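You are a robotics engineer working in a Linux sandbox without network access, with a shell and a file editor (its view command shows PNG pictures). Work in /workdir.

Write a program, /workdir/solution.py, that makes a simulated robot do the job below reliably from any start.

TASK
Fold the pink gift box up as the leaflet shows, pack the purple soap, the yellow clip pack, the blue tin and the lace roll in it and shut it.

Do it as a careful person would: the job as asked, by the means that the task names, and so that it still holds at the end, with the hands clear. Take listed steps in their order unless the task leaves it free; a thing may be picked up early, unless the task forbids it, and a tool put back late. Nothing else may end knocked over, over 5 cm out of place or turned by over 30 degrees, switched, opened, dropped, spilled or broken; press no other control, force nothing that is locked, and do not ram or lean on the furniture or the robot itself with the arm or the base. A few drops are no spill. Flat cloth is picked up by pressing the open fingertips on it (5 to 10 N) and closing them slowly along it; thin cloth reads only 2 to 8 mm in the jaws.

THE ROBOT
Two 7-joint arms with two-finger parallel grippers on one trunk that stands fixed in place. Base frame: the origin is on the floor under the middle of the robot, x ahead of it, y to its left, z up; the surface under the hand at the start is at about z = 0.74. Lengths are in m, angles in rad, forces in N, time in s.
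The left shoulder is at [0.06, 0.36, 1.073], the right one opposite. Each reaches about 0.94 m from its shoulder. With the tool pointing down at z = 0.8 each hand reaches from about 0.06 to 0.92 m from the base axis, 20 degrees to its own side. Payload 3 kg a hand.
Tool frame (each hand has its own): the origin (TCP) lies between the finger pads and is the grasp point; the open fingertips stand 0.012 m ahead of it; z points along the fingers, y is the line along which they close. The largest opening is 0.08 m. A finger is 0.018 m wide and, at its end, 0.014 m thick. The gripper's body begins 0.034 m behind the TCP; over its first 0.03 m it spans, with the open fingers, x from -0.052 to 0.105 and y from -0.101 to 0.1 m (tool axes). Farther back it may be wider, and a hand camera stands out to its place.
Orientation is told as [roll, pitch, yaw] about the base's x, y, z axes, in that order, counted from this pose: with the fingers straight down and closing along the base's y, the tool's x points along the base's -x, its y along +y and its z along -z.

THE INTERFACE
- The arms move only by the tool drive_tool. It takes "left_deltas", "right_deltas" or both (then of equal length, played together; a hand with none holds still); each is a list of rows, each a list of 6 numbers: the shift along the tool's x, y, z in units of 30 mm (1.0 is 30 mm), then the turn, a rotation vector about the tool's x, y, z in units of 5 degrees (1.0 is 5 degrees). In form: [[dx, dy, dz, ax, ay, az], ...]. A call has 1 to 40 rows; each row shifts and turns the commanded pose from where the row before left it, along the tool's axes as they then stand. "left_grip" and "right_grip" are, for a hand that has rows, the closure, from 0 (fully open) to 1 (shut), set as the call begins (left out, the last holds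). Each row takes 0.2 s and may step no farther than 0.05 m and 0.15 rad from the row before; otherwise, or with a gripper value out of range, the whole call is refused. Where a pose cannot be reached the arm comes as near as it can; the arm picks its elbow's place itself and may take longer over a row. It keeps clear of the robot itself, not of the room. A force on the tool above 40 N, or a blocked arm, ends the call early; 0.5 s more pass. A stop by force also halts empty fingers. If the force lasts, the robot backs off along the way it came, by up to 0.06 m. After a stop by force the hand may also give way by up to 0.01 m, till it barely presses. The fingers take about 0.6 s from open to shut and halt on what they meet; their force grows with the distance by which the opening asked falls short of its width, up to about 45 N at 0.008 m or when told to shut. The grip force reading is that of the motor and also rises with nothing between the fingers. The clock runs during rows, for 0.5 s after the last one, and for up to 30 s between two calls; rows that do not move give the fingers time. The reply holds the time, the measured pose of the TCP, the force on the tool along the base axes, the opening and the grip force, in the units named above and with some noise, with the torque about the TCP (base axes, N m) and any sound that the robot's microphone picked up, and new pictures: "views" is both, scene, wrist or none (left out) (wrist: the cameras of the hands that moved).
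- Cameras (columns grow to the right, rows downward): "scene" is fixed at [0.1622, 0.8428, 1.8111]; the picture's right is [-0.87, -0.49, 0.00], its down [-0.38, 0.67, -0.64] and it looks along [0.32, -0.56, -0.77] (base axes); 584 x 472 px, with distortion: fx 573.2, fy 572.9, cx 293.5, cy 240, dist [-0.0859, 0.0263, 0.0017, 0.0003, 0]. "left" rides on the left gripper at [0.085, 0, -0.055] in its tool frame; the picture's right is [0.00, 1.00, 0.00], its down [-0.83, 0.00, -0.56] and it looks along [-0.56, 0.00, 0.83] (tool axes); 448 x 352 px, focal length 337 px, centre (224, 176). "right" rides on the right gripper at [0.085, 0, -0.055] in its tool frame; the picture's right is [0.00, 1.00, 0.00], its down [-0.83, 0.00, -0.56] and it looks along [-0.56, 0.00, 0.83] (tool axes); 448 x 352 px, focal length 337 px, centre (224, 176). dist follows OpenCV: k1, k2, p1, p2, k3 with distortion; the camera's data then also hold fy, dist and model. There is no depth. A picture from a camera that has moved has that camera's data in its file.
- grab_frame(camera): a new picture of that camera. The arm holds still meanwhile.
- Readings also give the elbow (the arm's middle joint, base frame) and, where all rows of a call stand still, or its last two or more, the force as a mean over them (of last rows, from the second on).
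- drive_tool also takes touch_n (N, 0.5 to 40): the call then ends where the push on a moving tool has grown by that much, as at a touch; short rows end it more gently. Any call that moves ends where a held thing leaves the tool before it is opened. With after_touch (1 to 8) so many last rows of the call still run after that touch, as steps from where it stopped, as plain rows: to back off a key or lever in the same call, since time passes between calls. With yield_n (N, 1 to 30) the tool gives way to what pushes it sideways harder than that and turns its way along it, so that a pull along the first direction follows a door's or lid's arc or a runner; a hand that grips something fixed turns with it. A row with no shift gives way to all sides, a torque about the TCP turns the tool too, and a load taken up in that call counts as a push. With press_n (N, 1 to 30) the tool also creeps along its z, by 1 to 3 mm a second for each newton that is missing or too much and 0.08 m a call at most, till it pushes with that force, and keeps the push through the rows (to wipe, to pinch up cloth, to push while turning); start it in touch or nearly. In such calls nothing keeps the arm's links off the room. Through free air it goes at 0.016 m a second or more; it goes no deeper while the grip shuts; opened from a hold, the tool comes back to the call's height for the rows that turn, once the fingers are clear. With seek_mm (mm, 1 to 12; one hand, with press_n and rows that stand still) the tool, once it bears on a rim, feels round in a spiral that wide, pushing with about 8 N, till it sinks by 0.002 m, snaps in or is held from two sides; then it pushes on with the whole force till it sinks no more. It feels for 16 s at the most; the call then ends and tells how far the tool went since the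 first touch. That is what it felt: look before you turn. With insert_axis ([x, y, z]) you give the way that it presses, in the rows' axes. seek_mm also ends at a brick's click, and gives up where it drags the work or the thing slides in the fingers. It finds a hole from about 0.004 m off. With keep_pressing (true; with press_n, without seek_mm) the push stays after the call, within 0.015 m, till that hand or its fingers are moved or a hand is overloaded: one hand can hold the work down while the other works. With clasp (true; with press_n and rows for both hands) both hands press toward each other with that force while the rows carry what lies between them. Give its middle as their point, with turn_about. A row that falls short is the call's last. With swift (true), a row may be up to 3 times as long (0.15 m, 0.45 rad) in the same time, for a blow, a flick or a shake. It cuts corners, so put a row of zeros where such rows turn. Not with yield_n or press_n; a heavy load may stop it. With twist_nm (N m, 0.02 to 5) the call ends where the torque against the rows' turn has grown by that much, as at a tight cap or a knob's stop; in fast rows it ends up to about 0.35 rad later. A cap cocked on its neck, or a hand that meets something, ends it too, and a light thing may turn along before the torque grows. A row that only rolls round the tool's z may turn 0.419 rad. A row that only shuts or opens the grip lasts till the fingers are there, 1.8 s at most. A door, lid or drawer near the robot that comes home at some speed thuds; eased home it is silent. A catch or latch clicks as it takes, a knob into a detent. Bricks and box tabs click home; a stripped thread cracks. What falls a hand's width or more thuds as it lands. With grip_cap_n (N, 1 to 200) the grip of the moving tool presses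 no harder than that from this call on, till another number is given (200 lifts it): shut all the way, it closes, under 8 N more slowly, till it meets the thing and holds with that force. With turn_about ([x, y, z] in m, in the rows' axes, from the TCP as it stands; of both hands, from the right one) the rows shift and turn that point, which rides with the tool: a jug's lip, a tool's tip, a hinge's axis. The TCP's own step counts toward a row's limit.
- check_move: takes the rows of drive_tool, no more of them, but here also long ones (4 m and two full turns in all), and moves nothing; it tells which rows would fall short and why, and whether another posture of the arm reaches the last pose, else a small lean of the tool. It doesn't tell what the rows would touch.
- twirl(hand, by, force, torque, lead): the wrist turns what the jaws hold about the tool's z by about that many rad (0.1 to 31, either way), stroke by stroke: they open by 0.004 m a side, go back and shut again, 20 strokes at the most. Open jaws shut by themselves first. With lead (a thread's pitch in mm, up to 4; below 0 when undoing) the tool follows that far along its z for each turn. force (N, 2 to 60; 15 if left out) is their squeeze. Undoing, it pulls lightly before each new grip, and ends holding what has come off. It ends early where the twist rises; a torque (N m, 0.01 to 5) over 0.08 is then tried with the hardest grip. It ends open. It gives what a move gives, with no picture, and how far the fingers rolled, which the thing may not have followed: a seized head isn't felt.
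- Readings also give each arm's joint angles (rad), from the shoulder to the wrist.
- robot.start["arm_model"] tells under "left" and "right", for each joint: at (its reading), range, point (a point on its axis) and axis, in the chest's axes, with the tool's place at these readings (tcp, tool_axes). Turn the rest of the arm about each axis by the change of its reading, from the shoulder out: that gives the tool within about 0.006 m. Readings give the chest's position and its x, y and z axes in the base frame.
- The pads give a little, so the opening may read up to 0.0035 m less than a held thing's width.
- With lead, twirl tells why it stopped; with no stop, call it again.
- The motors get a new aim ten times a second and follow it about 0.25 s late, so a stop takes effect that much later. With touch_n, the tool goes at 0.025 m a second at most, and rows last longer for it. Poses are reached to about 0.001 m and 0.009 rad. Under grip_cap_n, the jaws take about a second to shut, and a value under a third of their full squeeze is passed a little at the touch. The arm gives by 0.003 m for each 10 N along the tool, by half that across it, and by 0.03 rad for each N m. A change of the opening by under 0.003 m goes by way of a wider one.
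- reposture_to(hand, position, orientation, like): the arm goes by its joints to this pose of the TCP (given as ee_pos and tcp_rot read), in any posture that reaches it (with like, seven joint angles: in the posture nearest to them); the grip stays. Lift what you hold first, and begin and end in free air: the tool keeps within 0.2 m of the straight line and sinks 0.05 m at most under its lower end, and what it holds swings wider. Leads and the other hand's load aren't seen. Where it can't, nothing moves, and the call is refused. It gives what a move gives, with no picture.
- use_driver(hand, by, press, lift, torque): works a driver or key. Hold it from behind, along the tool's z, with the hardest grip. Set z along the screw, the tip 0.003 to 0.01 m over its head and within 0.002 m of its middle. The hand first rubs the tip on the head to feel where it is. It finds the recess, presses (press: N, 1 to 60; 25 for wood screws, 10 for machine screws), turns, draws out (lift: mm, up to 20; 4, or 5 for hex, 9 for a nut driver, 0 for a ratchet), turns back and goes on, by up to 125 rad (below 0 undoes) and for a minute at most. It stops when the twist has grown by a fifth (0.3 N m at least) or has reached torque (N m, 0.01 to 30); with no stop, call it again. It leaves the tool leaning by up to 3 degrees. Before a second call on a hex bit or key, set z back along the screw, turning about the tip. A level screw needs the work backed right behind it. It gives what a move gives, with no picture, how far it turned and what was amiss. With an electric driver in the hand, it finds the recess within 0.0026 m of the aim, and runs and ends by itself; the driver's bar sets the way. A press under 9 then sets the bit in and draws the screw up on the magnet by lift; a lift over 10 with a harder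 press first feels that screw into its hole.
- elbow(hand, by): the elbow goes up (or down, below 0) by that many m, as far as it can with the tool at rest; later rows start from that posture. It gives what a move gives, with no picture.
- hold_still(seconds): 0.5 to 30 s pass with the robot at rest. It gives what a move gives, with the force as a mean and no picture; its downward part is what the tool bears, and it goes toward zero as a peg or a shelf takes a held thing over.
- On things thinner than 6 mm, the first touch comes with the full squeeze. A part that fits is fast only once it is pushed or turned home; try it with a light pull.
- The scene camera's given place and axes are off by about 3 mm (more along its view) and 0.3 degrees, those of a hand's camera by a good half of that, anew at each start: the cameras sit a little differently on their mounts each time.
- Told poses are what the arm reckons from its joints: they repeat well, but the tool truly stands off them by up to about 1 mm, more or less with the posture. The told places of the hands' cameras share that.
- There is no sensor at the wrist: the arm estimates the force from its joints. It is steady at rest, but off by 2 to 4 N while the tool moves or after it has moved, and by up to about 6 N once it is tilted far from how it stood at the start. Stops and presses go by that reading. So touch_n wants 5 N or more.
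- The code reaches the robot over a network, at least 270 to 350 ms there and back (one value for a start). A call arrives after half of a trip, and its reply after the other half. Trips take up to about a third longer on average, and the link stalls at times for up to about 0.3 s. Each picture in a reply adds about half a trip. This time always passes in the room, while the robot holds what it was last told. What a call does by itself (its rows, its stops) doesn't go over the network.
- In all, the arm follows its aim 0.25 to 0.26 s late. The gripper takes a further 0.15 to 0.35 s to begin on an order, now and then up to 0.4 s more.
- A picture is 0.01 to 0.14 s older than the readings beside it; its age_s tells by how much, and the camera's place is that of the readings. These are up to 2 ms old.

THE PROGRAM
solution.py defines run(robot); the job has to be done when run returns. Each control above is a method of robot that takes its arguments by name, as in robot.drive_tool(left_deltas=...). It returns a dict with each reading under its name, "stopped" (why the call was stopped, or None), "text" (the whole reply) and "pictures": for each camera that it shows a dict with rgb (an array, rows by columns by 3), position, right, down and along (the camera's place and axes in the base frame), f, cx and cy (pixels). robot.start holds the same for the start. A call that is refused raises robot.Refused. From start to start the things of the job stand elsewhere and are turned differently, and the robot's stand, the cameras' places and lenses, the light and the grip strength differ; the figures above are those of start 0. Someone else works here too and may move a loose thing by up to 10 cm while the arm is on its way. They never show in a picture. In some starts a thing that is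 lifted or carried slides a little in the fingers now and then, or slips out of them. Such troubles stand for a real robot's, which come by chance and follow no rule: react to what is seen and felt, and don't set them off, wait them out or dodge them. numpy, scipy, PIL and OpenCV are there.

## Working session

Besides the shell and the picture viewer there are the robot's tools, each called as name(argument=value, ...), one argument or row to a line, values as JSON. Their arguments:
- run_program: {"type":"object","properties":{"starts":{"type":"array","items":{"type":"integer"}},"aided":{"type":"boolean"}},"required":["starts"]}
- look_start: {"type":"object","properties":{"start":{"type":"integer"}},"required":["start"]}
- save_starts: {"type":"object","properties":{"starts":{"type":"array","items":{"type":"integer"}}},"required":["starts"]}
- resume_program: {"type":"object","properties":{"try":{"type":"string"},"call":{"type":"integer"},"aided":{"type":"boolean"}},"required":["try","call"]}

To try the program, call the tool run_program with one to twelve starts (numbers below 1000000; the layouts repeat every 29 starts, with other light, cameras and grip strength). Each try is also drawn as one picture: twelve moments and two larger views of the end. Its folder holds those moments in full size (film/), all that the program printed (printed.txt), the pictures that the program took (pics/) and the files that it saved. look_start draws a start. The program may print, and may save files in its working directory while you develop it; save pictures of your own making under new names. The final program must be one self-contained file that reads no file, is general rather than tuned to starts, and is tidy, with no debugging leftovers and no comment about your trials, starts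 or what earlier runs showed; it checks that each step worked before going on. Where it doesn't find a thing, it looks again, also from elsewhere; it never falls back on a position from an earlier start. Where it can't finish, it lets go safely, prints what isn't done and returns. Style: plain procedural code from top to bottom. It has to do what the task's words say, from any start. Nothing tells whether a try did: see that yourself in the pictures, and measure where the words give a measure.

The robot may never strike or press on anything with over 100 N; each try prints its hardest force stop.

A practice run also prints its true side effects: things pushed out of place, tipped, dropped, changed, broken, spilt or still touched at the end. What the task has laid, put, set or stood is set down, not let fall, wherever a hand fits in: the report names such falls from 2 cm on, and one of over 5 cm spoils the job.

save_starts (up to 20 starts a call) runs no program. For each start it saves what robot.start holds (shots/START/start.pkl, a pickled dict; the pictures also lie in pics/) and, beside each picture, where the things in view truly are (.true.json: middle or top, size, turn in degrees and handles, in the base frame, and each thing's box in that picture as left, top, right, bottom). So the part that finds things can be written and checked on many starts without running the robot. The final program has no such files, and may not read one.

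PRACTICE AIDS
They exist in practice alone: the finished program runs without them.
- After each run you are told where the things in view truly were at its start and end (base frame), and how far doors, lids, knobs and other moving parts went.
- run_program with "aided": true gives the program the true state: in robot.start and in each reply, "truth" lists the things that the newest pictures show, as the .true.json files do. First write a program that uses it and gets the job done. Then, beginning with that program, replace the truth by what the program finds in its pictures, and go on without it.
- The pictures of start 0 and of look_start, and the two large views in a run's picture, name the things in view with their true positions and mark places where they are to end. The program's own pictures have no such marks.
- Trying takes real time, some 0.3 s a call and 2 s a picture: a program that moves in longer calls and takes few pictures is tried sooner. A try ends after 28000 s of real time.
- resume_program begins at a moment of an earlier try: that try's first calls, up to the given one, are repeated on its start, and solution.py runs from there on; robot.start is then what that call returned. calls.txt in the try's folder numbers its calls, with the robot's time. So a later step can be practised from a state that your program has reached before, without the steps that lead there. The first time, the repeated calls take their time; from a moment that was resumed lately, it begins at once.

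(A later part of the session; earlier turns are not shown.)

```bash
cd /workdir; cat src/p1.py src/p3.py
```

```text
"""Fold the pink gift box, pack the four goods in it and shut it.

Lengths are in mm and angles in degrees. Poses are 4 x 4 matrices. The box frame has its origin
on the table under the middle of the base, u along the front wall, v toward the lid and z up.
Card springs back, so each crease is set by folding it too far and holding it there.
"""
import re
from functools import partial
from types import SimpleNamespace

import cv2
import numpy as np
from scipy.optimize import least_squares
from scipy.spatial.transform import Rotation

HANDS = ("left", "right")
SIDE_OF = {"left": 1, "right": -1}
TABLE_Z = 740.0
TABLE_DEPTH = 505.0     # from the table's front edge to the leaflet and the trays
SAFE_Z = 190.0          # fingertips this high over the table pass over everything
NEARLY_SHUT = 4.0
GIVE = 0.33             # of a blocked tool, in mm for each newton
TRIES = 5

state = SimpleNamespace()


class Trouble(Exception):
    """A move or a look did not go as it should; the step may be tried again."""


class Unfinished(Exception):
    """A step has failed for good."""


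# ---------------------------------------------------------------- geometry

def sin(angle):
    return np.sin(np.radians(angle))


def cos(angle):
    return np.cos(np.radians(angle))


def wrap(angle):
    return (angle + 180) % 360 - 180


def frame(position=(0, 0, 0), turn=(0, 0, 0)):
    """A pose from a position and a rotation vector."""
    pose = np.eye(4)
    pose[:3, :3] = cv2.Rodrigues(np.radians(np.array(turn, float)))[0]
    pose[:3, 3] = position
    return pose


def on_table(place):
    """The frame of a thing that lies at (x, y, yaw); also for an array of such places."""
    x, y, yaw = np.moveaxis(np.asarray(place, float), -1, 0)
    c, s, zero = cos(yaw), sin(yaw), 0 * yaw
    rows = [[c, -s, zero, x], [s, c, zero, y], [zero, zero, zero + 1, zero + TABLE_Z], [zero, zero, zero, zero + 1]]
    return np.moveaxis(np.array(rows), (0, 1), (-2, -1))


def turned_about(point, turn):
    return frame(point, turn) @ frame(-np.array(point, float))


def apply(pose, points):
    return np.asarray(points, float) @ pose[:3, :3].T + pose[:3, 3]


def turn_of(pose):
    return Rotation.from_matrix(pose[:3, :3]).as_rotvec(degrees=True)


def tip(u, v, z, yaw=0, pitch=0, roll=0, at=(0, 0)):
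    """The tool pose that puts the point `at` of the fingertips' plane at (u, v, z)."""
    pose = frame((u, v, z))
    lean = Rotation.from_euler("xyz", [roll, pitch, yaw], degrees=True)
    pose[:3, :3] = lean.as_matrix() @ np.diag([-1.0, 1.0, -1.0])
    return pose @ frame((-at[0], -at[1], -12))


def mirrored(pose, s):
    """The same tool pose on the box's other side, if s is -1."""
    return np.diag([s, 1, 1, 1]) @ pose @ np.diag([1, s, 1, 1])


def lifted(pose, by):
    return frame((0, 0, by)) @ pose


def fingertip(pose):
    return pose[..., :3, 3] + 12 * pose[..., :3, 2]


def heading(hand, pose):
    """The tool's yaw, counted the way round that the wrist can take."""
    x, z = pose[..., :3, 0], pose[..., :3, 2]
    level = x[..., :2] + z[..., :2] * x[..., 2:] / (1 - z[..., 2:])
    yaw = np.degrees(np.arctan2(-level[..., 1], -level[..., 0]))
    return easy_heading(hand, pose) + wrap(yaw - easy_heading(hand, pose))


def easy_heading(hand, pose):
    """The yaw at which the last joint is in the middle of its range."""
    arm = pose[..., :3, 3] - 210 * pose[..., :3, 2] - shoulder(hand)
    return np.degrees(np.arctan2(arm[..., 1], arm[..., 0])) - 45 * SIDE_OF[hand]


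def shoulder(hand):
    return np.array([60.0, 360.0 * SIDE_OF[hand], 1073.0])


# ---------------------------------------------------------------- moving the hands

def tool_pose(hand):
    roll, pitch, yaw = np.degrees(state.reply[hand + "_tcp_rot"])
    pose = tip(0, 0, 0, yaw, pitch, roll)
    pose[:3, 3] = np.array(state.reply[hand + "_ee_pos"]) * 1000
    return pose


def opening(hand):
    return state.reply[hand + "_opening"] * 1000


def rows_needed(hand, start, end, step):
    swing = heading(hand, end) - heading(hand, start)
    lean = turn_of(np.linalg.inv(start) @ frame(turn=(0, 0, -swing)) @ end)
    way = np.linalg.norm(end[:3, 3] - start[:3, 3])
    return int(np.ceil(max(way / step, (abs(swing) + np.linalg.norm(lean)) / 7.8, 1) - 1e-6))


def poses_between(hand, start, end, count):
    swing = heading(hand, end) - heading(hand, start)
    lean = turn_of(np.linalg.inv(start) @ frame(turn=(0, 0, -swing)) @ end)
    poses = []
    for part in np.linspace(0, 1, count + 1)[1:]:
        pose = frame(turn=(0, 0, swing * part)) @ start @ frame(turn=lean * part)
        pose[:3, 3] = start[:3, 3] + part * (end[:3, 3] - start[:3, 3])
        poses.append(pose)
    return poses


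def rows_along(track):
    steps = [np.linalg.inv(a) @ b for a, b in zip(track, track[1:])]
    return [(one[:3, 3] / 30).tolist() + (turn_of(one) / 5).tolist() for one in steps]


def drive(paths, step=40, rest=0, openings=None, pictures=False, **options):
    """Lead hands together through poses of the base frame; a hand with [] only holds still."""
    paths = {hand: way if isinstance(way, list) else [way] for hand, way in paths.items()}
    tracks = {hand: [state.aim[hand]] for hand in paths}
    for index in range(max(len(way) for way in paths.values())):
        ends = {hand: way[index] if index < len(way) else tracks[hand][-1] for hand, way in paths.items()}
        count = max(rows_needed(hand, tracks[hand][-1], ends[hand], step) for hand in paths)
        for hand in paths:
            tracks[hand] += poses_between(hand, tracks[hand][-1], ends[hand], count)
    ahead = {hand: track[1:] + track[-1:] * rest for hand, track in tracks.items()}
    for hand, width in (openings or {}).items():
        options[hand + "_grip"] = float(np.clip(1 - width / 80, 0, 1))
        state.pinching[hand] = width == 0
        options.setdefault("grip_cap_n", 200)
    while count := max(map(len, ahead.values())):
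        rows = {hand + "_deltas": rows_along([state.aim[hand]] + way[:40]) for hand, way in ahead.items()}
        try:
            state.reply = state.robot.drive_tool(views="wrist" if pictures and count <= 40 else "none", **rows, **options)
        except state.robot.Refused as refusal:
            raise Trouble(f"a move was refused: {refusal}")
        state.clicks += sum(line.count("click") for line in state.reply["text"].splitlines() if "heard" in line)
        trouble, played = state.reply["stopped"], 40
        for hand, way in ahead.items():
            short = f"{hand} hand out of reach" in state.reply["text"]
            state.aim[hand] = tool_pose(hand) if short else way[:40][-1]
            miss = np.linalg.inv(way[:40][-1]) @ tool_pose(hand)
            if np.linalg.norm(miss[:3, 3]) > (14 if short else 24) or np.linalg.norm(turn_of(miss)) > 6:
                trouble = trouble or f"the {hand} arm fell short"
        if trouble:
            state.aim = {hand: tool_pose(hand) for hand in HANDS}
            loose = re.search(r"row (\d+) \((left|right) hand\): the held thing left", trouble)
            if not loose or (state.pinching[loose[2]] and loose[2] not in (openings or {})):
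                raise Trouble(trouble)
            played = max(1, int(loose[1]) - 1)      # card has slid out of jaws that only guided it
        ahead = {hand: way[played:] for hand, way in ahead.items()}


def wound_up(hand):
    joints = state.reply[hand + "_joint angles"]
    return abs(joints[2]) > 1.3 or abs(joints[4]) > 1.9


def reposture(hand, pose):
    """Go to a pose in free air by the joints; an arm that has wound itself up unwinds on the way."""
    turn = Rotation.from_matrix(pose[:3, :3] @ np.diag([-1.0, 1.0, -1.0])).as_euler("xyz")
    like, s = state.reply[hand + "_joint angles"], SIDE_OF[hand]
    if wound_up(hand):
        bearing = np.radians(easy_heading(hand, pose) + 45 * s)
        like = [-s * bearing, like[1] * np.cos(like[2]), 0, like[3], 0, 0.9, s * (np.radians(heading(hand, pose)) - bearing)]
    try:
        state.reply = state.robot.reposture_to(hand=hand, position=(pose[:3, 3] / 1000).tolist(),
                                               orientation=turn.tolist(), like=list(map(float, like)))
        state.aim[hand] = tool_pose(hand) if state.reply["stopped"] else pose
    except state.robot.Refused:
        state.aim[hand] = tool_pose(hand)


def zero_drift():
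    """Rows are relative, so from time to time tell each arm outright where it is meant to be."""
    for hand in HANDS:
        reposture(hand, raised(state.aim[hand]) if wound_up(hand) else state.aim[hand])


def box_frame():
    return on_table(state.place)


def move(paths, **options):
    """Like drive, with poses of the box frame."""
    box = box_frame()
    drive({hand: [box @ pose for pose in way] if isinstance(way, list) else box @ way
           for hand, way in paths.items()}, **options)


def set_openings(openings, rest=3, **options):
    drive({hand: [] for hand in openings}, rest=rest, openings=openings, **options)


def wait(seconds):
    state.reply = state.robot.hold_still(seconds=seconds)


def bear(hand, force):
    """Correct a blocked tool's aim till it pushes with this force (N, box frame); the result is the shift."""
    before, turn = state.aim[hand], box_frame()[:3, :3]
    for _ in range(4):
        lack = turn @ force + state.reply[hand + "_wrist_force"]
        if np.linalg.norm(lack) < 3:
            break
        drive({hand: frame(GIVE * lack) @ state.aim[hand]}, step=2, rest=2)
    return (state.aim[hand] - before)[:3, 3] @ turn


def let_go():
    """Open what pinches and draw both hands back out of the work; if that is blocked, also apart."""
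    for number, apart in enumerate((0, 30, 30, 0, 50, 50)):
        try:
            if any(state.pinching.values()):
                set_openings({hand: opening(hand) + 24 for hand in HANDS if state.pinching[hand]})
            low = [hand for hand in HANDS if fingertip(state.aim[hand])[2] < TABLE_Z + SAFE_Z - 5]
            if low:
                if apart:
                    drive({hand: frame((0, SIDE_OF[hand] * apart, 10)) @ state.aim[hand] for hand in HANDS}, step=10)
                backed = {hand: state.aim[hand] @ frame((0, 0, -45)) for hand in low}
                drive({hand: [pose, raised(pose)] for hand, pose in backed.items()}, step=15)
            return
        except Trouble:
            for hand in HANDS:
                if number >= 2 and wound_up(hand):
                    reposture(hand, raised(state.aim[hand]))


def raised(pose):
    return lifted(pose, max(0, TABLE_Z + SAFE_Z - fingertip(pose)[2]))


def spread(poses):
    """Both hands' poses, drawn apart along y till each can turn freely."""
    def outmost(hand):
        wrist = poses[hand][:3, 3] - 150 * poses[hand][:3, 2]
        return min(SIDE_OF[hand] * poses[hand][1, 3], SIDE_OF[hand] * wrist[1])
    lack = max(0, 290 - outmost("left") - outmost("right"))
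    return {hand: frame((0, SIDE_OF[hand] * lack / 2, 0)) @ poses[hand] for hand in HANDS}


def stages_to(targets):
    """Both hands' poses on the way up, apart, across and down to these targets."""
    here = {hand: raised(state.aim[hand]) for hand in HANDS}
    there = {hand: raised(targets[hand]) for hand in HANDS}
    return [here, spread(here), spread(there), there, targets]


def travel(targets, **options):
    stages = stages_to(targets)
    drive({hand: [stage[hand] for stage in stages] for hand in HANDS}, step=45, **options)


def can_follow(stages):
    """Ask the robot whether its arms could go through these pairs of poses."""
    tracks = {hand: [state.aim[hand]] for hand in HANDS}
    for stage in stages:
        count = max(1 + int(abs(heading(hand, stage[hand]) - heading(hand, tracks[hand][-1])) / 100) for hand in HANDS)
        for hand in HANDS:
            tracks[hand] += poses_between(hand, tracks[hand][-1], stage[hand], count)
    try:
        reply = state.robot.check_move(**{hand + "_deltas": rows_along(tracks[hand][:41]) for hand in HANDS})
    except state.robot.Refused:
        return True
    return "short" not in reply["text"]


# ---------------------------------------------------------------- looking

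def footprint():
    """Points round the outside of the box as it is folded now, in the box frame."""
    frames = panel_frames((0, 0, 0), state.angles)
    corners = np.vstack([apply(pose, outline(name, CARD / 2))[:, :2] for name, pose in frames.items()])
    hull = cv2.convexHull(corners.astype(np.float32))[:, 0]
    return np.vstack([np.linspace(a, b, int(np.linalg.norm(b - a) / 30) + 1, endpoint=False)
                      for a, b in zip(hull, np.roll(hull, -1, 0))])


def box_middle():
    rim = footprint()
    return apply(box_frame(), (*(rim.min(0) + rim.max(0)) / 2, 0))[:2]


def photograph(poses):
    """Pictures from these poses or, if the arms can't get there, from where they have stopped."""
    wide = {hand: 80 for hand in HANDS}
    for _ in range(2):
        try:
            travel(poses, rest=2, pictures=True, openings=wide)
            if not any(map(wound_up, HANDS)):
                return new_views()
            zero_drift()
            break
        except Trouble as trouble:
            print("on the way to a look:", trouble)
            let_go()
            zero_drift()
    set_openings(wide, pictures=True)
    return new_views()


def facing_poses(x, y, height=220):
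    """Both hands over the table, their cameras looking at (x, y) from either side."""
    x = np.clip(x, 400, 620)
    return {hand: tip(x, y + s * 170, TABLE_Z + height, -90 * s) for hand, s in SIDE_OF.items()}


def locate(views, choices=()):
    """Find the box and the angles of its creased panels in these pictures; False if they don't fit."""
    fit(views, reaches=(10, 6))
    if mismatch(views) > 0.015:
        search(views, state.place[2] + np.arange(-24, 25, 4))
        fit(views, reaches=(10, 6))
    scan(views, choices)
    fit(views, state.creased)
    for turns in (np.arange(-24, 25, 4), np.arange(-180, 180, 6)):
        if mismatch(views) > 0.025:
            search(views, state.place[2] + turns)
            fit(views, reaches=(10, 6))
            scan(views, choices)
            for name in state.creased:
                scan(views, [{name: angle} for angle in range(0, 121, 12)])
            fit(views, state.creased)
    return mismatch(views) < 0.04


def look(choices=()):
    """Measure the box from above with both hands' cameras."""
    for height in (220, 300, 380, 240):
        middle = box_middle()
        found = locate(photograph(facing_poses(*middle, height)), choices)
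        if found and np.linalg.norm(box_middle() - middle) < 50:
            return
    raise Unfinished("the box could not be made out")


def survey():
    """Find the table's edge, the board and the flat box, and learn how the cameras sit."""
    for x, y in ((540, 0), (480, -60), (600, 60), (540, 0)):
        views = photograph({"left": tip(x, 480 + y, 1140, -90), "right": tip(x, -300 + y / 2, 1090, 90, 12)})
        state.edge = find_table_edge(views)
        search(views, range(-180, 180, 5))
        fit(views)
        if mismatch(views) > 0.05 or not map_obstacles(views):
            continue
        x, y = box_middle()
        views += photograph(facing_poses(x, y))
        views += photograph({hand: tip(np.clip(x - 60, 370, 540), y + s * 150, TABLE_Z + 250)
                             for hand, s in SIDE_OF.items()})
        fit(views, calibrate=True)
        if max(mismatch([view]) for view in views[2:]) < 0.02:
            return
        state.mount = {hand: np.zeros(6) for hand in HANDS}
    raise Unfinished("the flat box or the goods were not found")


# ---------------------------------------------------------------- where to work on the box

FEEL_DEPTH = 2.5


def go(paths, hold=0, feel=False, force=None, unless=bool, **options):
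    """One move of a step: poses of the box frame for each hand, and the seconds to stay after it.

    With feel, the hand ends the move FEEL_DEPTH below a surface, and its later heights count from there.
    With force, it ends the move against something and is set to push so; its next move keeps that push.
    The move is left out if unless() is true when its turn comes.
    """
    paths = {hand: way if isinstance(way, list) else [way] for hand, way in paths.items()}
    return SimpleNamespace(paths=paths, hold=hold, feel=feel, force=force, unless=unless, options=options)


def excess(values):
    """By how much the greatest of each row of values is over 0."""
    return np.maximum(values, 0).max(-1)


def room_at(points):
    cells = (points[..., 1::-1] - MAP_CORNER[::-1]) / MAP_CELL
    return sample(state.room, np.clip(cells, 0, np.array(state.room.shape[::-1]) - 1))


def box_trouble(boxes, margin=0):
    """How badly the box would lie in these frames: near the board or the leaflet, or off the table."""
    points = footprint() @ np.swapaxes(boxes[:, :2, :2], 1, 2) + boxes[:, None, :2, 3]
    return (2 * excess(state.margin + margin - room_at(points)) + 2 * excess(points[..., 0] - state.edge - TABLE_DEPTH)
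            + excess(200 - points[..., 0]) + np.maximum(0, state.edge + 60 - boxes[:, 0, 3]))


def unit(vectors):
    return vectors / np.linalg.norm(vectors, axis=-1, keepdims=True)


def arm_shape(hand, poses):
    """An arm with its elbow up: its reach, the wrist's bend, and spheres (middle, radius) round wrist and forearm."""
    axis = poses[..., :3, 2]
    flange = poses[..., :3, 3] - 210 * axis
    arm = flange - shoulder(hand)
    outward = unit(arm - (arm * axis).sum(-1, keepdims=True) * axis)
    wrist, right = flange - 88 * outward, np.cross(axis, outward)
    arm = wrist - shoulder(hand)
    reach, ahead = np.linalg.norm(arm, axis=-1), unit(arm * (1, 1, 0))
    forearm = 12 + np.degrees(np.arcsin(-arm[..., 2] / reach) + np.arccos(np.clip((reach + 47500 / reach) / 786, -1, 1)))
    back = sin(forearm)[..., None] * (0, 0, 1) - cos(forearm)[..., None] * ahead
    bend = np.degrees(np.arctan2(-axis[..., 2], (axis * ahead).sum(-1))) - forearm
    spheres = [(flange - 40 * axis, 48), (flange + 40 * axis, 48), (wrist, 55), (wrist + 85 * right, 47),
               (wrist + 70 * right + 90 * back, 45), (wrist + 15 * right + 190 * back, 58)]
    return SimpleNamespace(reach=reach, bend=bend, spheres=spheres)


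def hand_trouble(hand, poses):
    """How badly a hand would do in each row of poses: out of reach, or near what it must not touch."""
    wrist, arm = poses[..., :3, 3] - 210 * poses[..., :3, 2], arm_shape(hand, poses)
    twist = np.abs(heading(hand, poses) - easy_heading(hand, poses))
    ends = np.array([(0, 103, -34), (0, -103, -34), (107, 0, -52), (0, 0, 12)], float)
    ends = ends @ np.swapaxes(poses[..., :3, :3], -1, -2) + poses[..., None, :3, 3]
    heights = ends[..., 2] - TABLE_Z
    beyond = (ends[..., 0] - 0.3 * heights).max(-1) - state.edge - TABLE_DEPTH
    crowding = np.max([(40 - room_at(ends[..., k, :])) * (heights[..., k] < 35) for k in range(4)], 0)
    return (excess(arm.reach - 675) + 0.02 * arm.reach.max(-1) - 12 + excess(260 - arm.reach) + excess(300 - wrist[..., 0])
            + 4 * excess(-25 - arm.bend) + 2 * excess(twist - 140) + 2 * excess(beyond) + 2 * excess(crowding))


def arms_gap(poses):
    """The gap between the arms at each pair of poses."""
    left, right = (arm_shape(hand, poses[hand]).spheres for hand in HANDS)
    return np.min([np.linalg.norm(a - b, axis=-1) - size - more for a, size in left for b, more in right], 0)


def arms_trouble(poses):
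    """How near the arms come to touching or crossing, in each row of pairs of poses."""
    wrists = {hand: (pose[..., :3, 3] - 230 * pose[..., :3, 2])[..., :2] for hand, pose in poses.items()}
    trouble = 2.5 * excess(28 - arms_gap(poses))
    for hand, other in (HANDS, HANDS[::-1]):
        arm, wrist = wrists[other] - shoulder(other)[:2], wrists[hand] - shoulder(other)[:2]
        part = (arm * wrist).sum(-1) / (arm * arm).sum(-1)
        aside = SIDE_OF[hand] * (arm[..., 0] * wrist[..., 1] - arm[..., 1] * wrist[..., 0]) / np.linalg.norm(arm, axis=-1)
        trouble = trouble + excess((175 - aside) * (part < 0.92))
    return trouble


def snapshots(moves):
    """The hands' poses at moments through a step, one for every few centimetres that a hand goes."""
    shots, now = [], {}
    for one in moves:
        for index in range(max(len(way) for way in one.paths.values())):
            now = dict(now, **{hand: way[index] for hand, way in one.paths.items() if index < len(way)})
            if not shots or max(np.abs((now[hand] - shots[-1][hand])[:3] * (100, 100, 100, 1)).max() for hand in now) > 35:
                shots.append(now)
        if one.hold or one.force is not None:
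            shots.append(now)
    return shots


def step_trouble(moves, boxes):
    """How badly these moves would go with the box in each of these frames."""
    shots = snapshots(moves)
    poses = {hand: boxes[:, None] @ np.array([shot[hand] for shot in shots]) for hand in shots[0]}
    total = sum(hand_trouble(hand, poses[hand]) for hand in poses)
    return total + arms_trouble(poses) if len(poses) == 2 else total


def rehearse(moves, place):
    """Whether the robot says that it could make these moves with the box at that place."""
    box = on_table(place)
    stages = [{hand: box @ shot[hand] if hand in shot else parked(hand) for hand in HANDS} for shot in snapshots(moves)]
    return can_follow(stages_to(stages[0])[1:] + stages[1:])


def troubles_at(places, ways, failures=()):
    """How badly each way of doing a step would go at each place; failures (way, place) count against."""
    table = np.array([step_trouble(moves, on_table(places)) for moves in ways])
    for number, place in failures:
        table[number] += 14 * (np.abs(places - place) < (30, 30, 15)).all(1)
    return table


def workable(ways, troubles, place, limit):
    """The number of the best way that is under this limit of trouble and passes its rehearsal, or None."""
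    return next((k for k in np.argsort(troubles) if troubles[k] < limit and rehearse(ways[k], place)), None)


def best_place(steps, failures):
    """The place that suits the first of these steps, and as far as can be the others too."""
    places = np.stack(np.meshgrid(state.edge + np.arange(60, 340, 12), np.arange(-40, 380, 20),
                                  np.arange(-130, -40, 10), indexing="ij"), -1).reshape(-1, 3)
    lying = box_trouble(on_table(places), 8)
    places, lying = places[lying < lying.min() + 25], lying[lying < lying.min() + 25]
    table = troubles_at(places, steps[0], failures)
    troubles = [table.min(0)] + [troubles_at(places, ways).min(0) for ways in steps[1:]]
    later = np.minimum(np.max(troubles, 0), 40) + 0.3 * np.minimum(np.mean(troubles, 0), 40)
    costs = 2 * (lying + troubles[0]) + later + 0.05 * np.abs(places[:, 2] + 90)
    first = places[costs.argmin()]
    for _ in range(10):
        best = costs.argmin()
        if workable(steps[0], table[:, best], places[best], troubles[0][best] + 10) is not None:
            return places[best]
        costs += 1000 * (np.abs(places - places[best]) < (20, 30, 15)).all(1)
    return first


def side_grip(s, v, z, yaw=90, out=0):
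    """The pose for pinching a raised side as it stands."""
    lean = turned_about((s * 91.5, 0, CARD / 2), (0, s * (90 - state.angles[NAME_OF[s] + " side"]), 0))
    return lean @ tip(s * (91.5 + out), v, z, yaw)


def carry_to(target):
    """Pinch a raised side, slide the box to an open spot, turn it there and slide it to the target."""
    rim = footprint()
    centre = (rim.min(0) + rim.max(0)) / 2
    start, end = (np.array([*apply(on_table(place), (*centre, 0))[:2], place[2]]) for place in (state.place, target))
    spots = [(x, y) for x in state.edge + np.arange(90, 340, 30) for y in np.arange(0, 460, 30)]
    routes, swing = [], wrap(end[2] - start[2])
    for turn in (swing, swing - 360 * np.sign(swing)):
        for spot in spots + [start[:2], end[:2]]:
            corners = [start, (*spot, start[2]), (*spot, start[2] + turn), (*end[:2], start[2] + turn)]
            routes.append(np.vstack([np.linspace(a, b, 12) for a, b in zip(corners, corners[1:])]))
    routes = np.array(routes)
    boxes = on_table(routes) @ frame((*-centre, 0))
    lying = box_trouble(boxes.reshape(-1, 4, 4)).reshape(boxes.shape[:2])
    costs = 2 * lying.max(1) + lying.mean(1) + 0.02 * np.linalg.norm(np.diff(routes, axis=1), axis=2).sum(1)
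    grips = [(hand, s, yaw) for hand in HANDS for s in NAME_OF if state.angles[NAME_OF[s] + " side"] > 55
             for yaw in ((90, 270) if state.angles["back wall"] < 15 else (90,))]
    if not grips:
        return
    costs = np.array([costs + 2 * hand_trouble(hand, boxes @ side_grip(s, 0, 28, yaw)) for hand, s, yaw in grips])
    which, route = np.unravel_index(costs.argmin(), costs.shape)
    hand, s, yaw = grips[which]
    grip = side_grip(s, 0, 28, yaw)
    perform([go({hand: side_grip(s, 0, 90, yaw)}, openings={hand: 40}), go({hand: grip}, step=20),
             go({hand: grip}, openings={hand: 0}, rest=4)], spots=routes[route])
    way = [box @ frame((0, 0, 1.5)) @ grip for box in boxes[route, [0, 11, *range(13, 24), 35]]]
    way = [pose for k, pose in enumerate(way) if k == 0 or not np.allclose(pose, way[k - 1])]
    try:
        drive({hand: way + [boxes[route, -1] @ grip]}, step=16, rest=1)
    finally:
        held = state.aim[hand] @ np.linalg.inv(grip)
        state.place = np.array([*held[:2, 3], np.degrees(np.arctan2(held[1, 0], held[0, 0]))])
    perform([go({hand: grip}, openings={hand: 30}, rest=2), go({hand: side_grip(s, 0, 80, yaw)}, step=20)], hover=False)


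def parked(hand, *spots):
    """A pose that faces the box, out of the way of the other hand's work on it and at these spots."""
    s = SIDE_OF[hand]
    y = s * (360 + max(s * spot[1] for spot in (box_middle(), *spots)))
    return tip(450, np.clip(y, -480, 640), TABLE_Z + 260, -90 * s, -12)


def perform(moves, hover=True, spots=()):
    """Play a step's moves; after the first, which only hovers, see that the box is still in its place."""
    if hover:
        zero_drift()
        first, moves = moves[0], moves[1:]
        poses = {hand: box_frame() @ first.paths[hand][0] if hand in first.paths else parked(hand, *spots)
                 for hand in HANDS}
        travel(poses, rest=2, pictures=True, **first.options)
        views, place = new_views(), state.place
        wrong = mismatch(views, sliver=15)
        fit(views, reaches=(8, 4), give=0.5)
        shift, state.place = np.linalg.norm((state.place - place) * (1, 1, 2)), place
        if shift > 4 + state.doubts or wrong > 0.035 * (1 + state.doubts):
            state.doubts += 1
            raise Trouble("the box is not where it was")
        state.doubts = 0
    level, push = {hand: np.zeros(3) for hand in HANDS}, {}
    for one in moves:
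        if one.unless():
            continue
        shifts = {hand: frame(level[hand] + push.pop(hand, 0)) for hand in one.paths}
        move({hand: [shifts[hand] @ pose for pose in way] for hand, way in one.paths.items()}, **one.options)
        for hand in one.paths:
            if one.feel:
                level[hand][2] = np.clip((tool_pose(hand) - state.aim[hand])[2, 3] - FEEL_DEPTH, -1, 1.5)
            if one.force is not None:
                push[hand] = bear(hand, one.force)
        if one.hold:
            wait(one.hold)


def choose_way(steps, failures=(), carrying=True):
    """The number of the way to do the first of these steps; the box is moved first if it lies badly for that."""
    ways = steps[0]
    troubles = troubles_at(state.place[None], ways, failures)[:, 0]
    number = workable(ways, troubles, state.place, 15 - box_trouble(box_frame()[None])[0])
    if number is None and carrying and max(state.angles["left side"], state.angles["right side"]) > 55:
        place = best_place(steps, failures)
        if np.abs(wrap(place[2] - state.place[2])) > 4 or np.linalg.norm(place[:2] - state.place[:2]) > 8:
            carry_to(place)
            look()
            troubles = troubles_at(state.place[None], ways, failures)[:, 0]
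    if number is None:
        number = workable(ways, troubles, state.place, 80)
    return troubles.argmin() if number is None else number


def attempt(name, steps, carrying=True):
    """Choose a way to do the first of these steps and play it; False if that broke off."""
    earlier = state.tried.setdefault(name, [])
    try:
        number = choose_way(steps, earlier, carrying)
        earlier.append((number, state.place))
        perform(steps[0][number])
        return True
    except Trouble as trouble:
        print(f"{name}: {trouble}")
        let_go()
        return False
```

```bash
cd /workdir; cat src/p4.py; 
```

```text
# ---------------------------------------------------------------- the folds

FRONT_PARTS = ("front wall", "wall top", "inner wall")


def both_ways(fold, *arguments):
    """A two-handed step with either hand as the worker."""
    return [fold(worker, holder, *arguments) for worker, holder in (HANDS, HANDS[::-1])]


def panel_edge(panels, finger, length, most, seconds):
    """The free edge of flat panels, `length` from their crease, that is to be held at the angle `most`.

    finger(x, z) is the pose whose pushing edge is x from the crease and z over the table.
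    """
    inward = (fingertip(finger(0, 0)) - fingertip(finger(length, 0))) / length
    return SimpleNamespace(panels=panels, finger=finger, length=length, inward=inward, most=most, seconds=seconds)


def first_stroke(worker, edge, most, seconds):
    """Feel how high the card lies, then lift its edge by friction, which leaves it standing a little."""
    def raised_already():
        return sum(state.angles[panel] for panel in edge.panels) > 12

    finger, length = edge.finger, edge.length
    moves = [go({worker: [finger(length - 22, 20), finger(length - 22, CARD + 4)]}, step=20),
             go({worker: finger(length - 22, CARD - FEEL_DEPTH)}, step=1.5, rest=1, feel=True),
             go({worker: [finger(length - 22, 8), finger(length + 4, 8)]}, step=10),
             go({worker: [finger(length + 4, 0.8), finger(length - 6, 0.8)]}, step=1.5, rest=2, force=14 * edge.inward),
             go({worker: [finger(length * cos(a) - 6, 0.8 + length * sin(a)) for a in range(0, most + 1, 3)]}, hold=seconds)]
    for one in moves:
        one.unless = raised_already
    return moves


def edge_lift(worker, edge):
    """Get in under a flat panel's edge and push the panel over."""
    finger, length, most = edge.finger, edge.length, edge.most
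    arm = length - 9

    def lean(angle):
        return np.interp(angle, (60, 110), (0, 25))

    def behind(angle):
        out = arm + np.interp(angle, (152, 176), (0, 14))
        off = 1.5 + 18 * max(0, -sin(angle + lean(angle)))
        return finger(out * cos(angle) + off * sin(angle), 1.5 + out * sin(angle) - off * cos(angle), lean(angle))

    rising = [finger((length - 1.5) * cos(a), max(2, length * sin(a) - 11), lean(a)) for a in range(15, 91, 5)]
    away = 34 if most < 140 else 12
    return [
        *first_stroke(worker, edge, 33, 2),
        go({worker: [finger(length + 4, length / 2), finger(length + 6, 7), finger(length + 6, 4), finger(length + 5, 2)]},
           step=8),
        go({worker: rising + [behind(a) for a in [*range(95, most, 5), most]]}, hold=edge.seconds),
        go({worker: [behind(a) for a in range(most - 10, 95, -10)]
            + [finger(12, arm + 2, 18), finger(away, arm + 6, 15), finger(away, 75, 15)]})]


def hold_and_lift(worker, holder, press, width, edge):
    """Crease a flat panel while the other hand, this far open, holds the card down at the pose `press`."""
    return [go({holder: lifted(press, 72), worker: edge.finger(edge.length + 16, 75)},
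               openings={holder: width, worker: NEARLY_SHUT}),
            go({holder: lifted(press, 7)}, step=20),
            go({holder: lifted(press, -8)}, step=2, rest=2, force=(0, 0, -27) - 5 * edge.inward),
            *edge_lift(worker, edge),
            go({holder: [press, lifted(press, 72)]})]


def side_edge(s, part, crease, v, *fold):
    def finger(x, z, lean=0):
        return mirrored(tip(crease + x, v, z, 180, -lean, at=(-9, 0)), s)

    return panel_edge([f"{NAME_OF[s]} {part}"], finger, *fold)


def side_ways(s, both_flat):
    """The holder stands in line with the push or, if the other side is flat too, across it at one end."""
    stands = [(tip(-52, v, CARD, 0, -20, at=(9, 0)), NEARLY_SHUT, v) for v in (0, -40, 40)]
    stands += [(tip(-58, e * 35, CARD, 180 + 90 * e, -25, at=(9, 0)), 72, -e * 40) for e in (-1, 1)] * both_flat
    return [way for press, width, v in stands
            for way in both_ways(hold_and_lift, mirrored(press, s), width, side_edge(s, "side", 91.5, v, 49.5, 138, 6))]


def wing_ways(s):
    """The wings get only a light crease: their spring against the sides is what keeps the lid shut."""
    press = mirrored(tip(-52, 192, CARD, 0, -20, at=(9, 0)), s)
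    return both_ways(hold_and_lift, press, NEARLY_SHUT, side_edge(s, "wing", 87.5, 192, 40.7, 100, 1))


def ear_name(s, e):
    return f"{NAME_OF[s]} {'back' if e > 0 else 'front'} ear"


def fold_ear(worker, holder, s, e):
    """Pinch the tip of the back (e = 1) or front (e = -1) ear and swing it in about its crease."""
    arm, first = 47 if e > 0 else 49, np.clip(state.angles[ear_name(s, e)], 0, 100)

    def ear(angle, z=27, out=0):
        pose = tip(91.5 + out - arm * sin(angle), e * (63 + arm * cos(angle)), z, 180 - e * (90 - angle))
        return mirrored(pose, s)

    def wall(z):
        return tip(-s * (91.5 + 0.176 * (z - 1.5)), -e * (40 + 0.2 * (z - 27)), z, 90, -22 * e, -10 * s)

    return [go({holder: wall(90), worker: ear(first, 90, 4)}, openings={holder: 40, worker: 40}),
            go({holder: wall(27), worker: ear(first, 27, 4)}, step=20),
            go({holder: wall(27), worker: ear(first)}, openings={holder: 0, worker: 0}, rest=4),
            go({worker: [ear(a) for a in np.linspace(first, 152, 23)[1:]]}, hold=7),
            go({worker: [ear(a) for a in np.linspace(152, 90, 10)[1:]]}),
            go({holder: [], worker: []}, openings={holder: 32, worker: 32}, rest=3),
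            go({holder: wall(90), worker: ear(90, 90)})]


def ear_ways(s, e):
    return both_ways(fold_ear, s, e)


def curl_front_wall(worker, s):
    """Raise the flat front wall and roll its top and the inner wall over the ears, with open jaws.

    Of two creases this close, the one that gives first takes all the bending. So the finger
    bears near the inner wall's root till the wall top has been creased.
    """
    gap = 54

    def finger(v, z, u=-52):
        return mirrored(tip(u, v, z, 0, 0, -3 if z < 30 else 0, at=(0, gap / 2 + 14)), s)

    def toward(angle):
        return np.array([-cos(angle), sin(angle)])

    def bearing(front, top, inner, out):
        """The point of the inner wall's face that is `out` from its root, with the creases at these angles."""
        root = (-66.7, 1.5) + 49 * toward(front) + 6.5 * toward(front + top)
        return root + out * toward(front + top + inner) - 1.5 * toward(front + top + inner + 90)

    def raising(angle):
        front = (angle - 15) / 1.4
        v, z = bearing(front, (angle - front) / 2, (angle - front) / 2, 47 if angle < 90 else 40)
        return finger(v + np.interp(angle, (20, 50), (4, 0)), max(2, z - np.interp(angle, (25, 50, 89, 90), (24, 7, 7, 0))))

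    edge = panel_edge(FRONT_PARTS, lambda x, z: finger(-122.2 - x, z, 15), 46.8, 130, 5)
    return finger(-185, 90, 15), gap, [
        *first_stroke(worker, edge, 57, 4),
        go({worker: [finger(-160, 48, 15), finger(-180, 35, 15), finger(-180, 7), finger(-178, 2)]}, step=10),
        go({worker: [finger(-172, 2), finger(-168, 2), *map(raising, range(20, 35, 2))]}),
        go({worker: [raising(a) for a in range(35, edge.most + 1, 5)]}, hold=edge.seconds),
        go({worker: [raising(a) for a in range(120, 89, -10)] + [finger(-145, 85), finger(-145, 56)]}, step=12),
        go({worker: [finger(-112, 66), finger(-85, 73), finger(*bearing(86, 14, 14, 18))]}, step=5),
        go({worker: [finger(*bearing(86, top, min(24, 6 + top / 1.8), 18)) for top in range(20, 71, 5)]}),
        go({worker: finger(-43, 45)}, step=1.5, hold=3),
        go({worker: [finger(-34, 52), finger(-18, 52), finger(-18, 38)]}, step=4)]


def scoop_front_wall(worker, s):
    """Stand a front wall up that is curled already: one finger pushes it, the other comes down inside."""
    def jaws(v, z, roll=38):
        return mirrored(tip(-52, v, z, 0, 0, roll, at=(0, -20)), s)

    return jaws(-130, 90), 40, [
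        go({worker: jaws(-130, 33)}, step=12),
        go({worker: [jaws(-97, 33), jaws(-69, 36)] + [jaws(-69, 37, roll) for roll in range(36, -1, -3)]}, step=4)]


def roll_front_wall(worker, holder, s, start):
    """After `start` has brought the jaws astride the wall, pinch it and press the tabs home with the palm."""
    def wall(z, out=0):
        return mirrored(tip(91.5 + out, 30, z, 90, 25), s)

    def astride(z, v=-63.5, lean=0):
        return mirrored(turned_about((0, -66.7, 1.5), (lean, 0, 0)) @ tip(-52, v, z), s)

    def rock(most):
        """If the tabs jam on the base, leaning the wall outward lifts them."""
        return go({worker: [astride(14, lean=a) for a in (*range(most), *[most] * 4, *range(most, -1, -1))]},
                  rest=2, unless=lambda: tabs_home() or opening(worker) < 11.5)

    hover, gap, moves = start(worker, s)
    latch = [go({worker: astride(14, -60)}, openings={worker: 18}, step=2, rest=2, unless=tabs_home),
             go({worker: astride(14)}, openings={worker: 0}, step=2, rest=4, unless=tabs_home), rock(5), rock(9),
             go({worker: []}, grip_cap_n=7, rest=4, unless=tabs_home),
             go({worker: astride(3)}, step=1.5, rest=3, unless=tabs_home),
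             go({worker: []}, rest=2, force=(0, 0, -28), hold=2, unless=tabs_home),
             go({worker: astride(3)}, openings={worker: 12}, rest=8, unless=tabs_home)]
    recrease = [go({worker: astride(14, -54)}, openings={worker: 30}, step=3, rest=2, unless=tabs_home),
                go({worker: astride(0, -54)}, step=1.5, rest=2, unless=tabs_home),
                go({worker: []}, rest=2, force=(0, 0, -32), unless=tabs_home),
                go({worker: []}, rest=35, unless=tabs_home)]
    return [go({holder: wall(90, 4), worker: hover}, openings={holder: 40, worker: gap}),
            go({holder: wall(30, 4)}, step=20), go({holder: wall(30)}, openings={holder: 0}, rest=4), *moves,
            go({worker: astride(38, -54)}, openings={worker: 30}, step=4, rest=2),
            go({worker: astride(14, -54)}, step=4), *latch, *recrease, *latch,
            go({worker: astride(12), holder: []}, openings={worker: 30, holder: 34}, step=4, rest=2),
            go({worker: astride(80), holder: wall(90, 2)}, step=20)]


def tabs_home():
    return state.clicks >= 2


def front_wall_ways(start):
    return both_ways(roll_front_wall, 1, start) + both_ways(roll_front_wall, -1, start)


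def fold_flap(worker, holder, s):
    """The flap is creased past square, so that it finds its way in behind the front wall by itself."""
    def finger(x, z, lean=0):
        return tip(s * 50, 238.4 + x, z, 270, -lean, at=(-9, 0))

    press = tip(0, 144, CARD, 90, -26.5, at=(9, 0))
    return hold_and_lift(worker, holder, press, 60, panel_edge(["flap"], finger, 41.6, 180, 8))


def flap_ways():
    return [fold_flap("left", "right", -1), fold_flap("right", "left", 1)]


def lid_swing(back, lid):
    """What takes the flat lid to where it is with the back wall and the lid at these angles."""
    return turned_about((0, 66.6, 1.5), (back, 0, 0)) @ turned_about((0, 115.5, 1.5), (lid, 0, 0))


def raise_back_wall(worker, holder, s):
    """Pinch a wing and swing the lid, and the back wall with it, upright."""
    def wall(z):
        return mirrored(tip(-91.5, -30 - 0.7 * (z - 28), z, 90, -35), s)

    def wing(angle, z=22, out=0):
        pose = tip(87.5 + out, 187 + 0.53 * (z - 22), z, 270, -28)
        return mirrored(lid_swing(angle, state.angles["lid"]) @ pose, s)

    first = state.angles["back wall"]
    return [go({holder: wall(80), worker: wing(first, 80, 12)}, openings={holder: 40, worker: 60}),
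            go({holder: wall(28), worker: wing(first, 22, 12)}, step=20),
            go({holder: wall(28), worker: wing(first)}, openings={holder: 0, worker: 0}, rest=4),
            go({worker: [wing(a) for a in np.linspace(first, 90, 31)[1:]]}, hold=7),
            go({worker: [wing(a) for a in range(87, 47, -3)]}),
            go({worker: wing(48, 22, 12), holder: []}, openings={worker: 60, holder: 34}, rest=3),
            go({worker: wing(48, 80, 12), holder: wall(80)})]


def back_wall_ways():
    return [raise_back_wall("right", "left", 1), raise_back_wall("left", "right", -1)]


def crease(panel, ways, later, expected, good):
    """Fold a panel by one of ways() till it is seen to rest within `good`; `later` are the next steps' ways."""
    state.creased.append(panel)
    for _ in range(TRIES):
        if attempt(panel, [ways()] + later):
            state.angles[panel] = expected
        look([{panel: angle} for angle in range(0, 121, 8)])
        if good[0] <= state.angles[panel] <= good[1]:
            return
    raise Unfinished(f"the {panel} could not be folded")


def lock_front_wall():
    """Roll the front wall till its tabs click into their slots and it is seen to stay."""
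    locked = dict(zip(FRONT_PARTS, (90, 82, 99)))
    shapes = [(a, b, c) for a in (0, 25, 45, 65, 90) for b in (0, 25, 50, 80) for c in (0, 25, 50, 75, 100)]
    state.creased += FRONT_PARTS
    for _ in range(TRIES):
        if state.angles["front wall"] <= 70:
            state.clicks = 0
        curled = sum(state.angles[part] for part in FRONT_PARTS) > 125
        if attempt("front wall", [front_wall_ways(scoop_front_wall if curled else curl_front_wall)]):
            state.angles.update(locked)
        look([dict(zip(FRONT_PARTS, shape)) for shape in shapes])
        if tabs_home() and state.angles["front wall"] > 70:
            state.angles.update(locked)
            state.creased = [panel for panel in state.creased if "front" not in panel and panel not in locked]
            return
    raise Unfinished("the front wall did not lock")


def fold_box():
    """Sides, ears, front wall and back wall; the wings and the flap are creased while the lid still lies flat."""
    first = min(NAME_OF, key=lambda s: troubles_at(state.place[None], side_ways(s, True)).min())
    ears = [(s, e) for s in NAME_OF for e in (-1, 1)]
    later = [ear_ways(s, e) for s, e in ears] + [front_wall_ways(curl_front_wall)]
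    for s in (first, -first):
        crease(NAME_OF[s] + " side", partial(side_ways, s, s == first), later, 81, (70, 100))
    for s, e in ears:
        crease(ear_name(s, e), partial(ear_ways, s, e), later, 88, (78, 105))
    lock_front_wall()
    later = [wing_ways(s) for s in NAME_OF] + [flap_ways(), back_wall_ways()]
    for s in NAME_OF:
        crease(NAME_OF[s] + " wing", partial(wing_ways, s), later, 50, (38, 75))
    crease("flap", flap_ways, later[-1:], 102, (98, 120))
    state.creased.append("lid")
    crease("back wall", back_wall_ways, [packing_ways(), shutting_ways()], 41, (26, 70))
```

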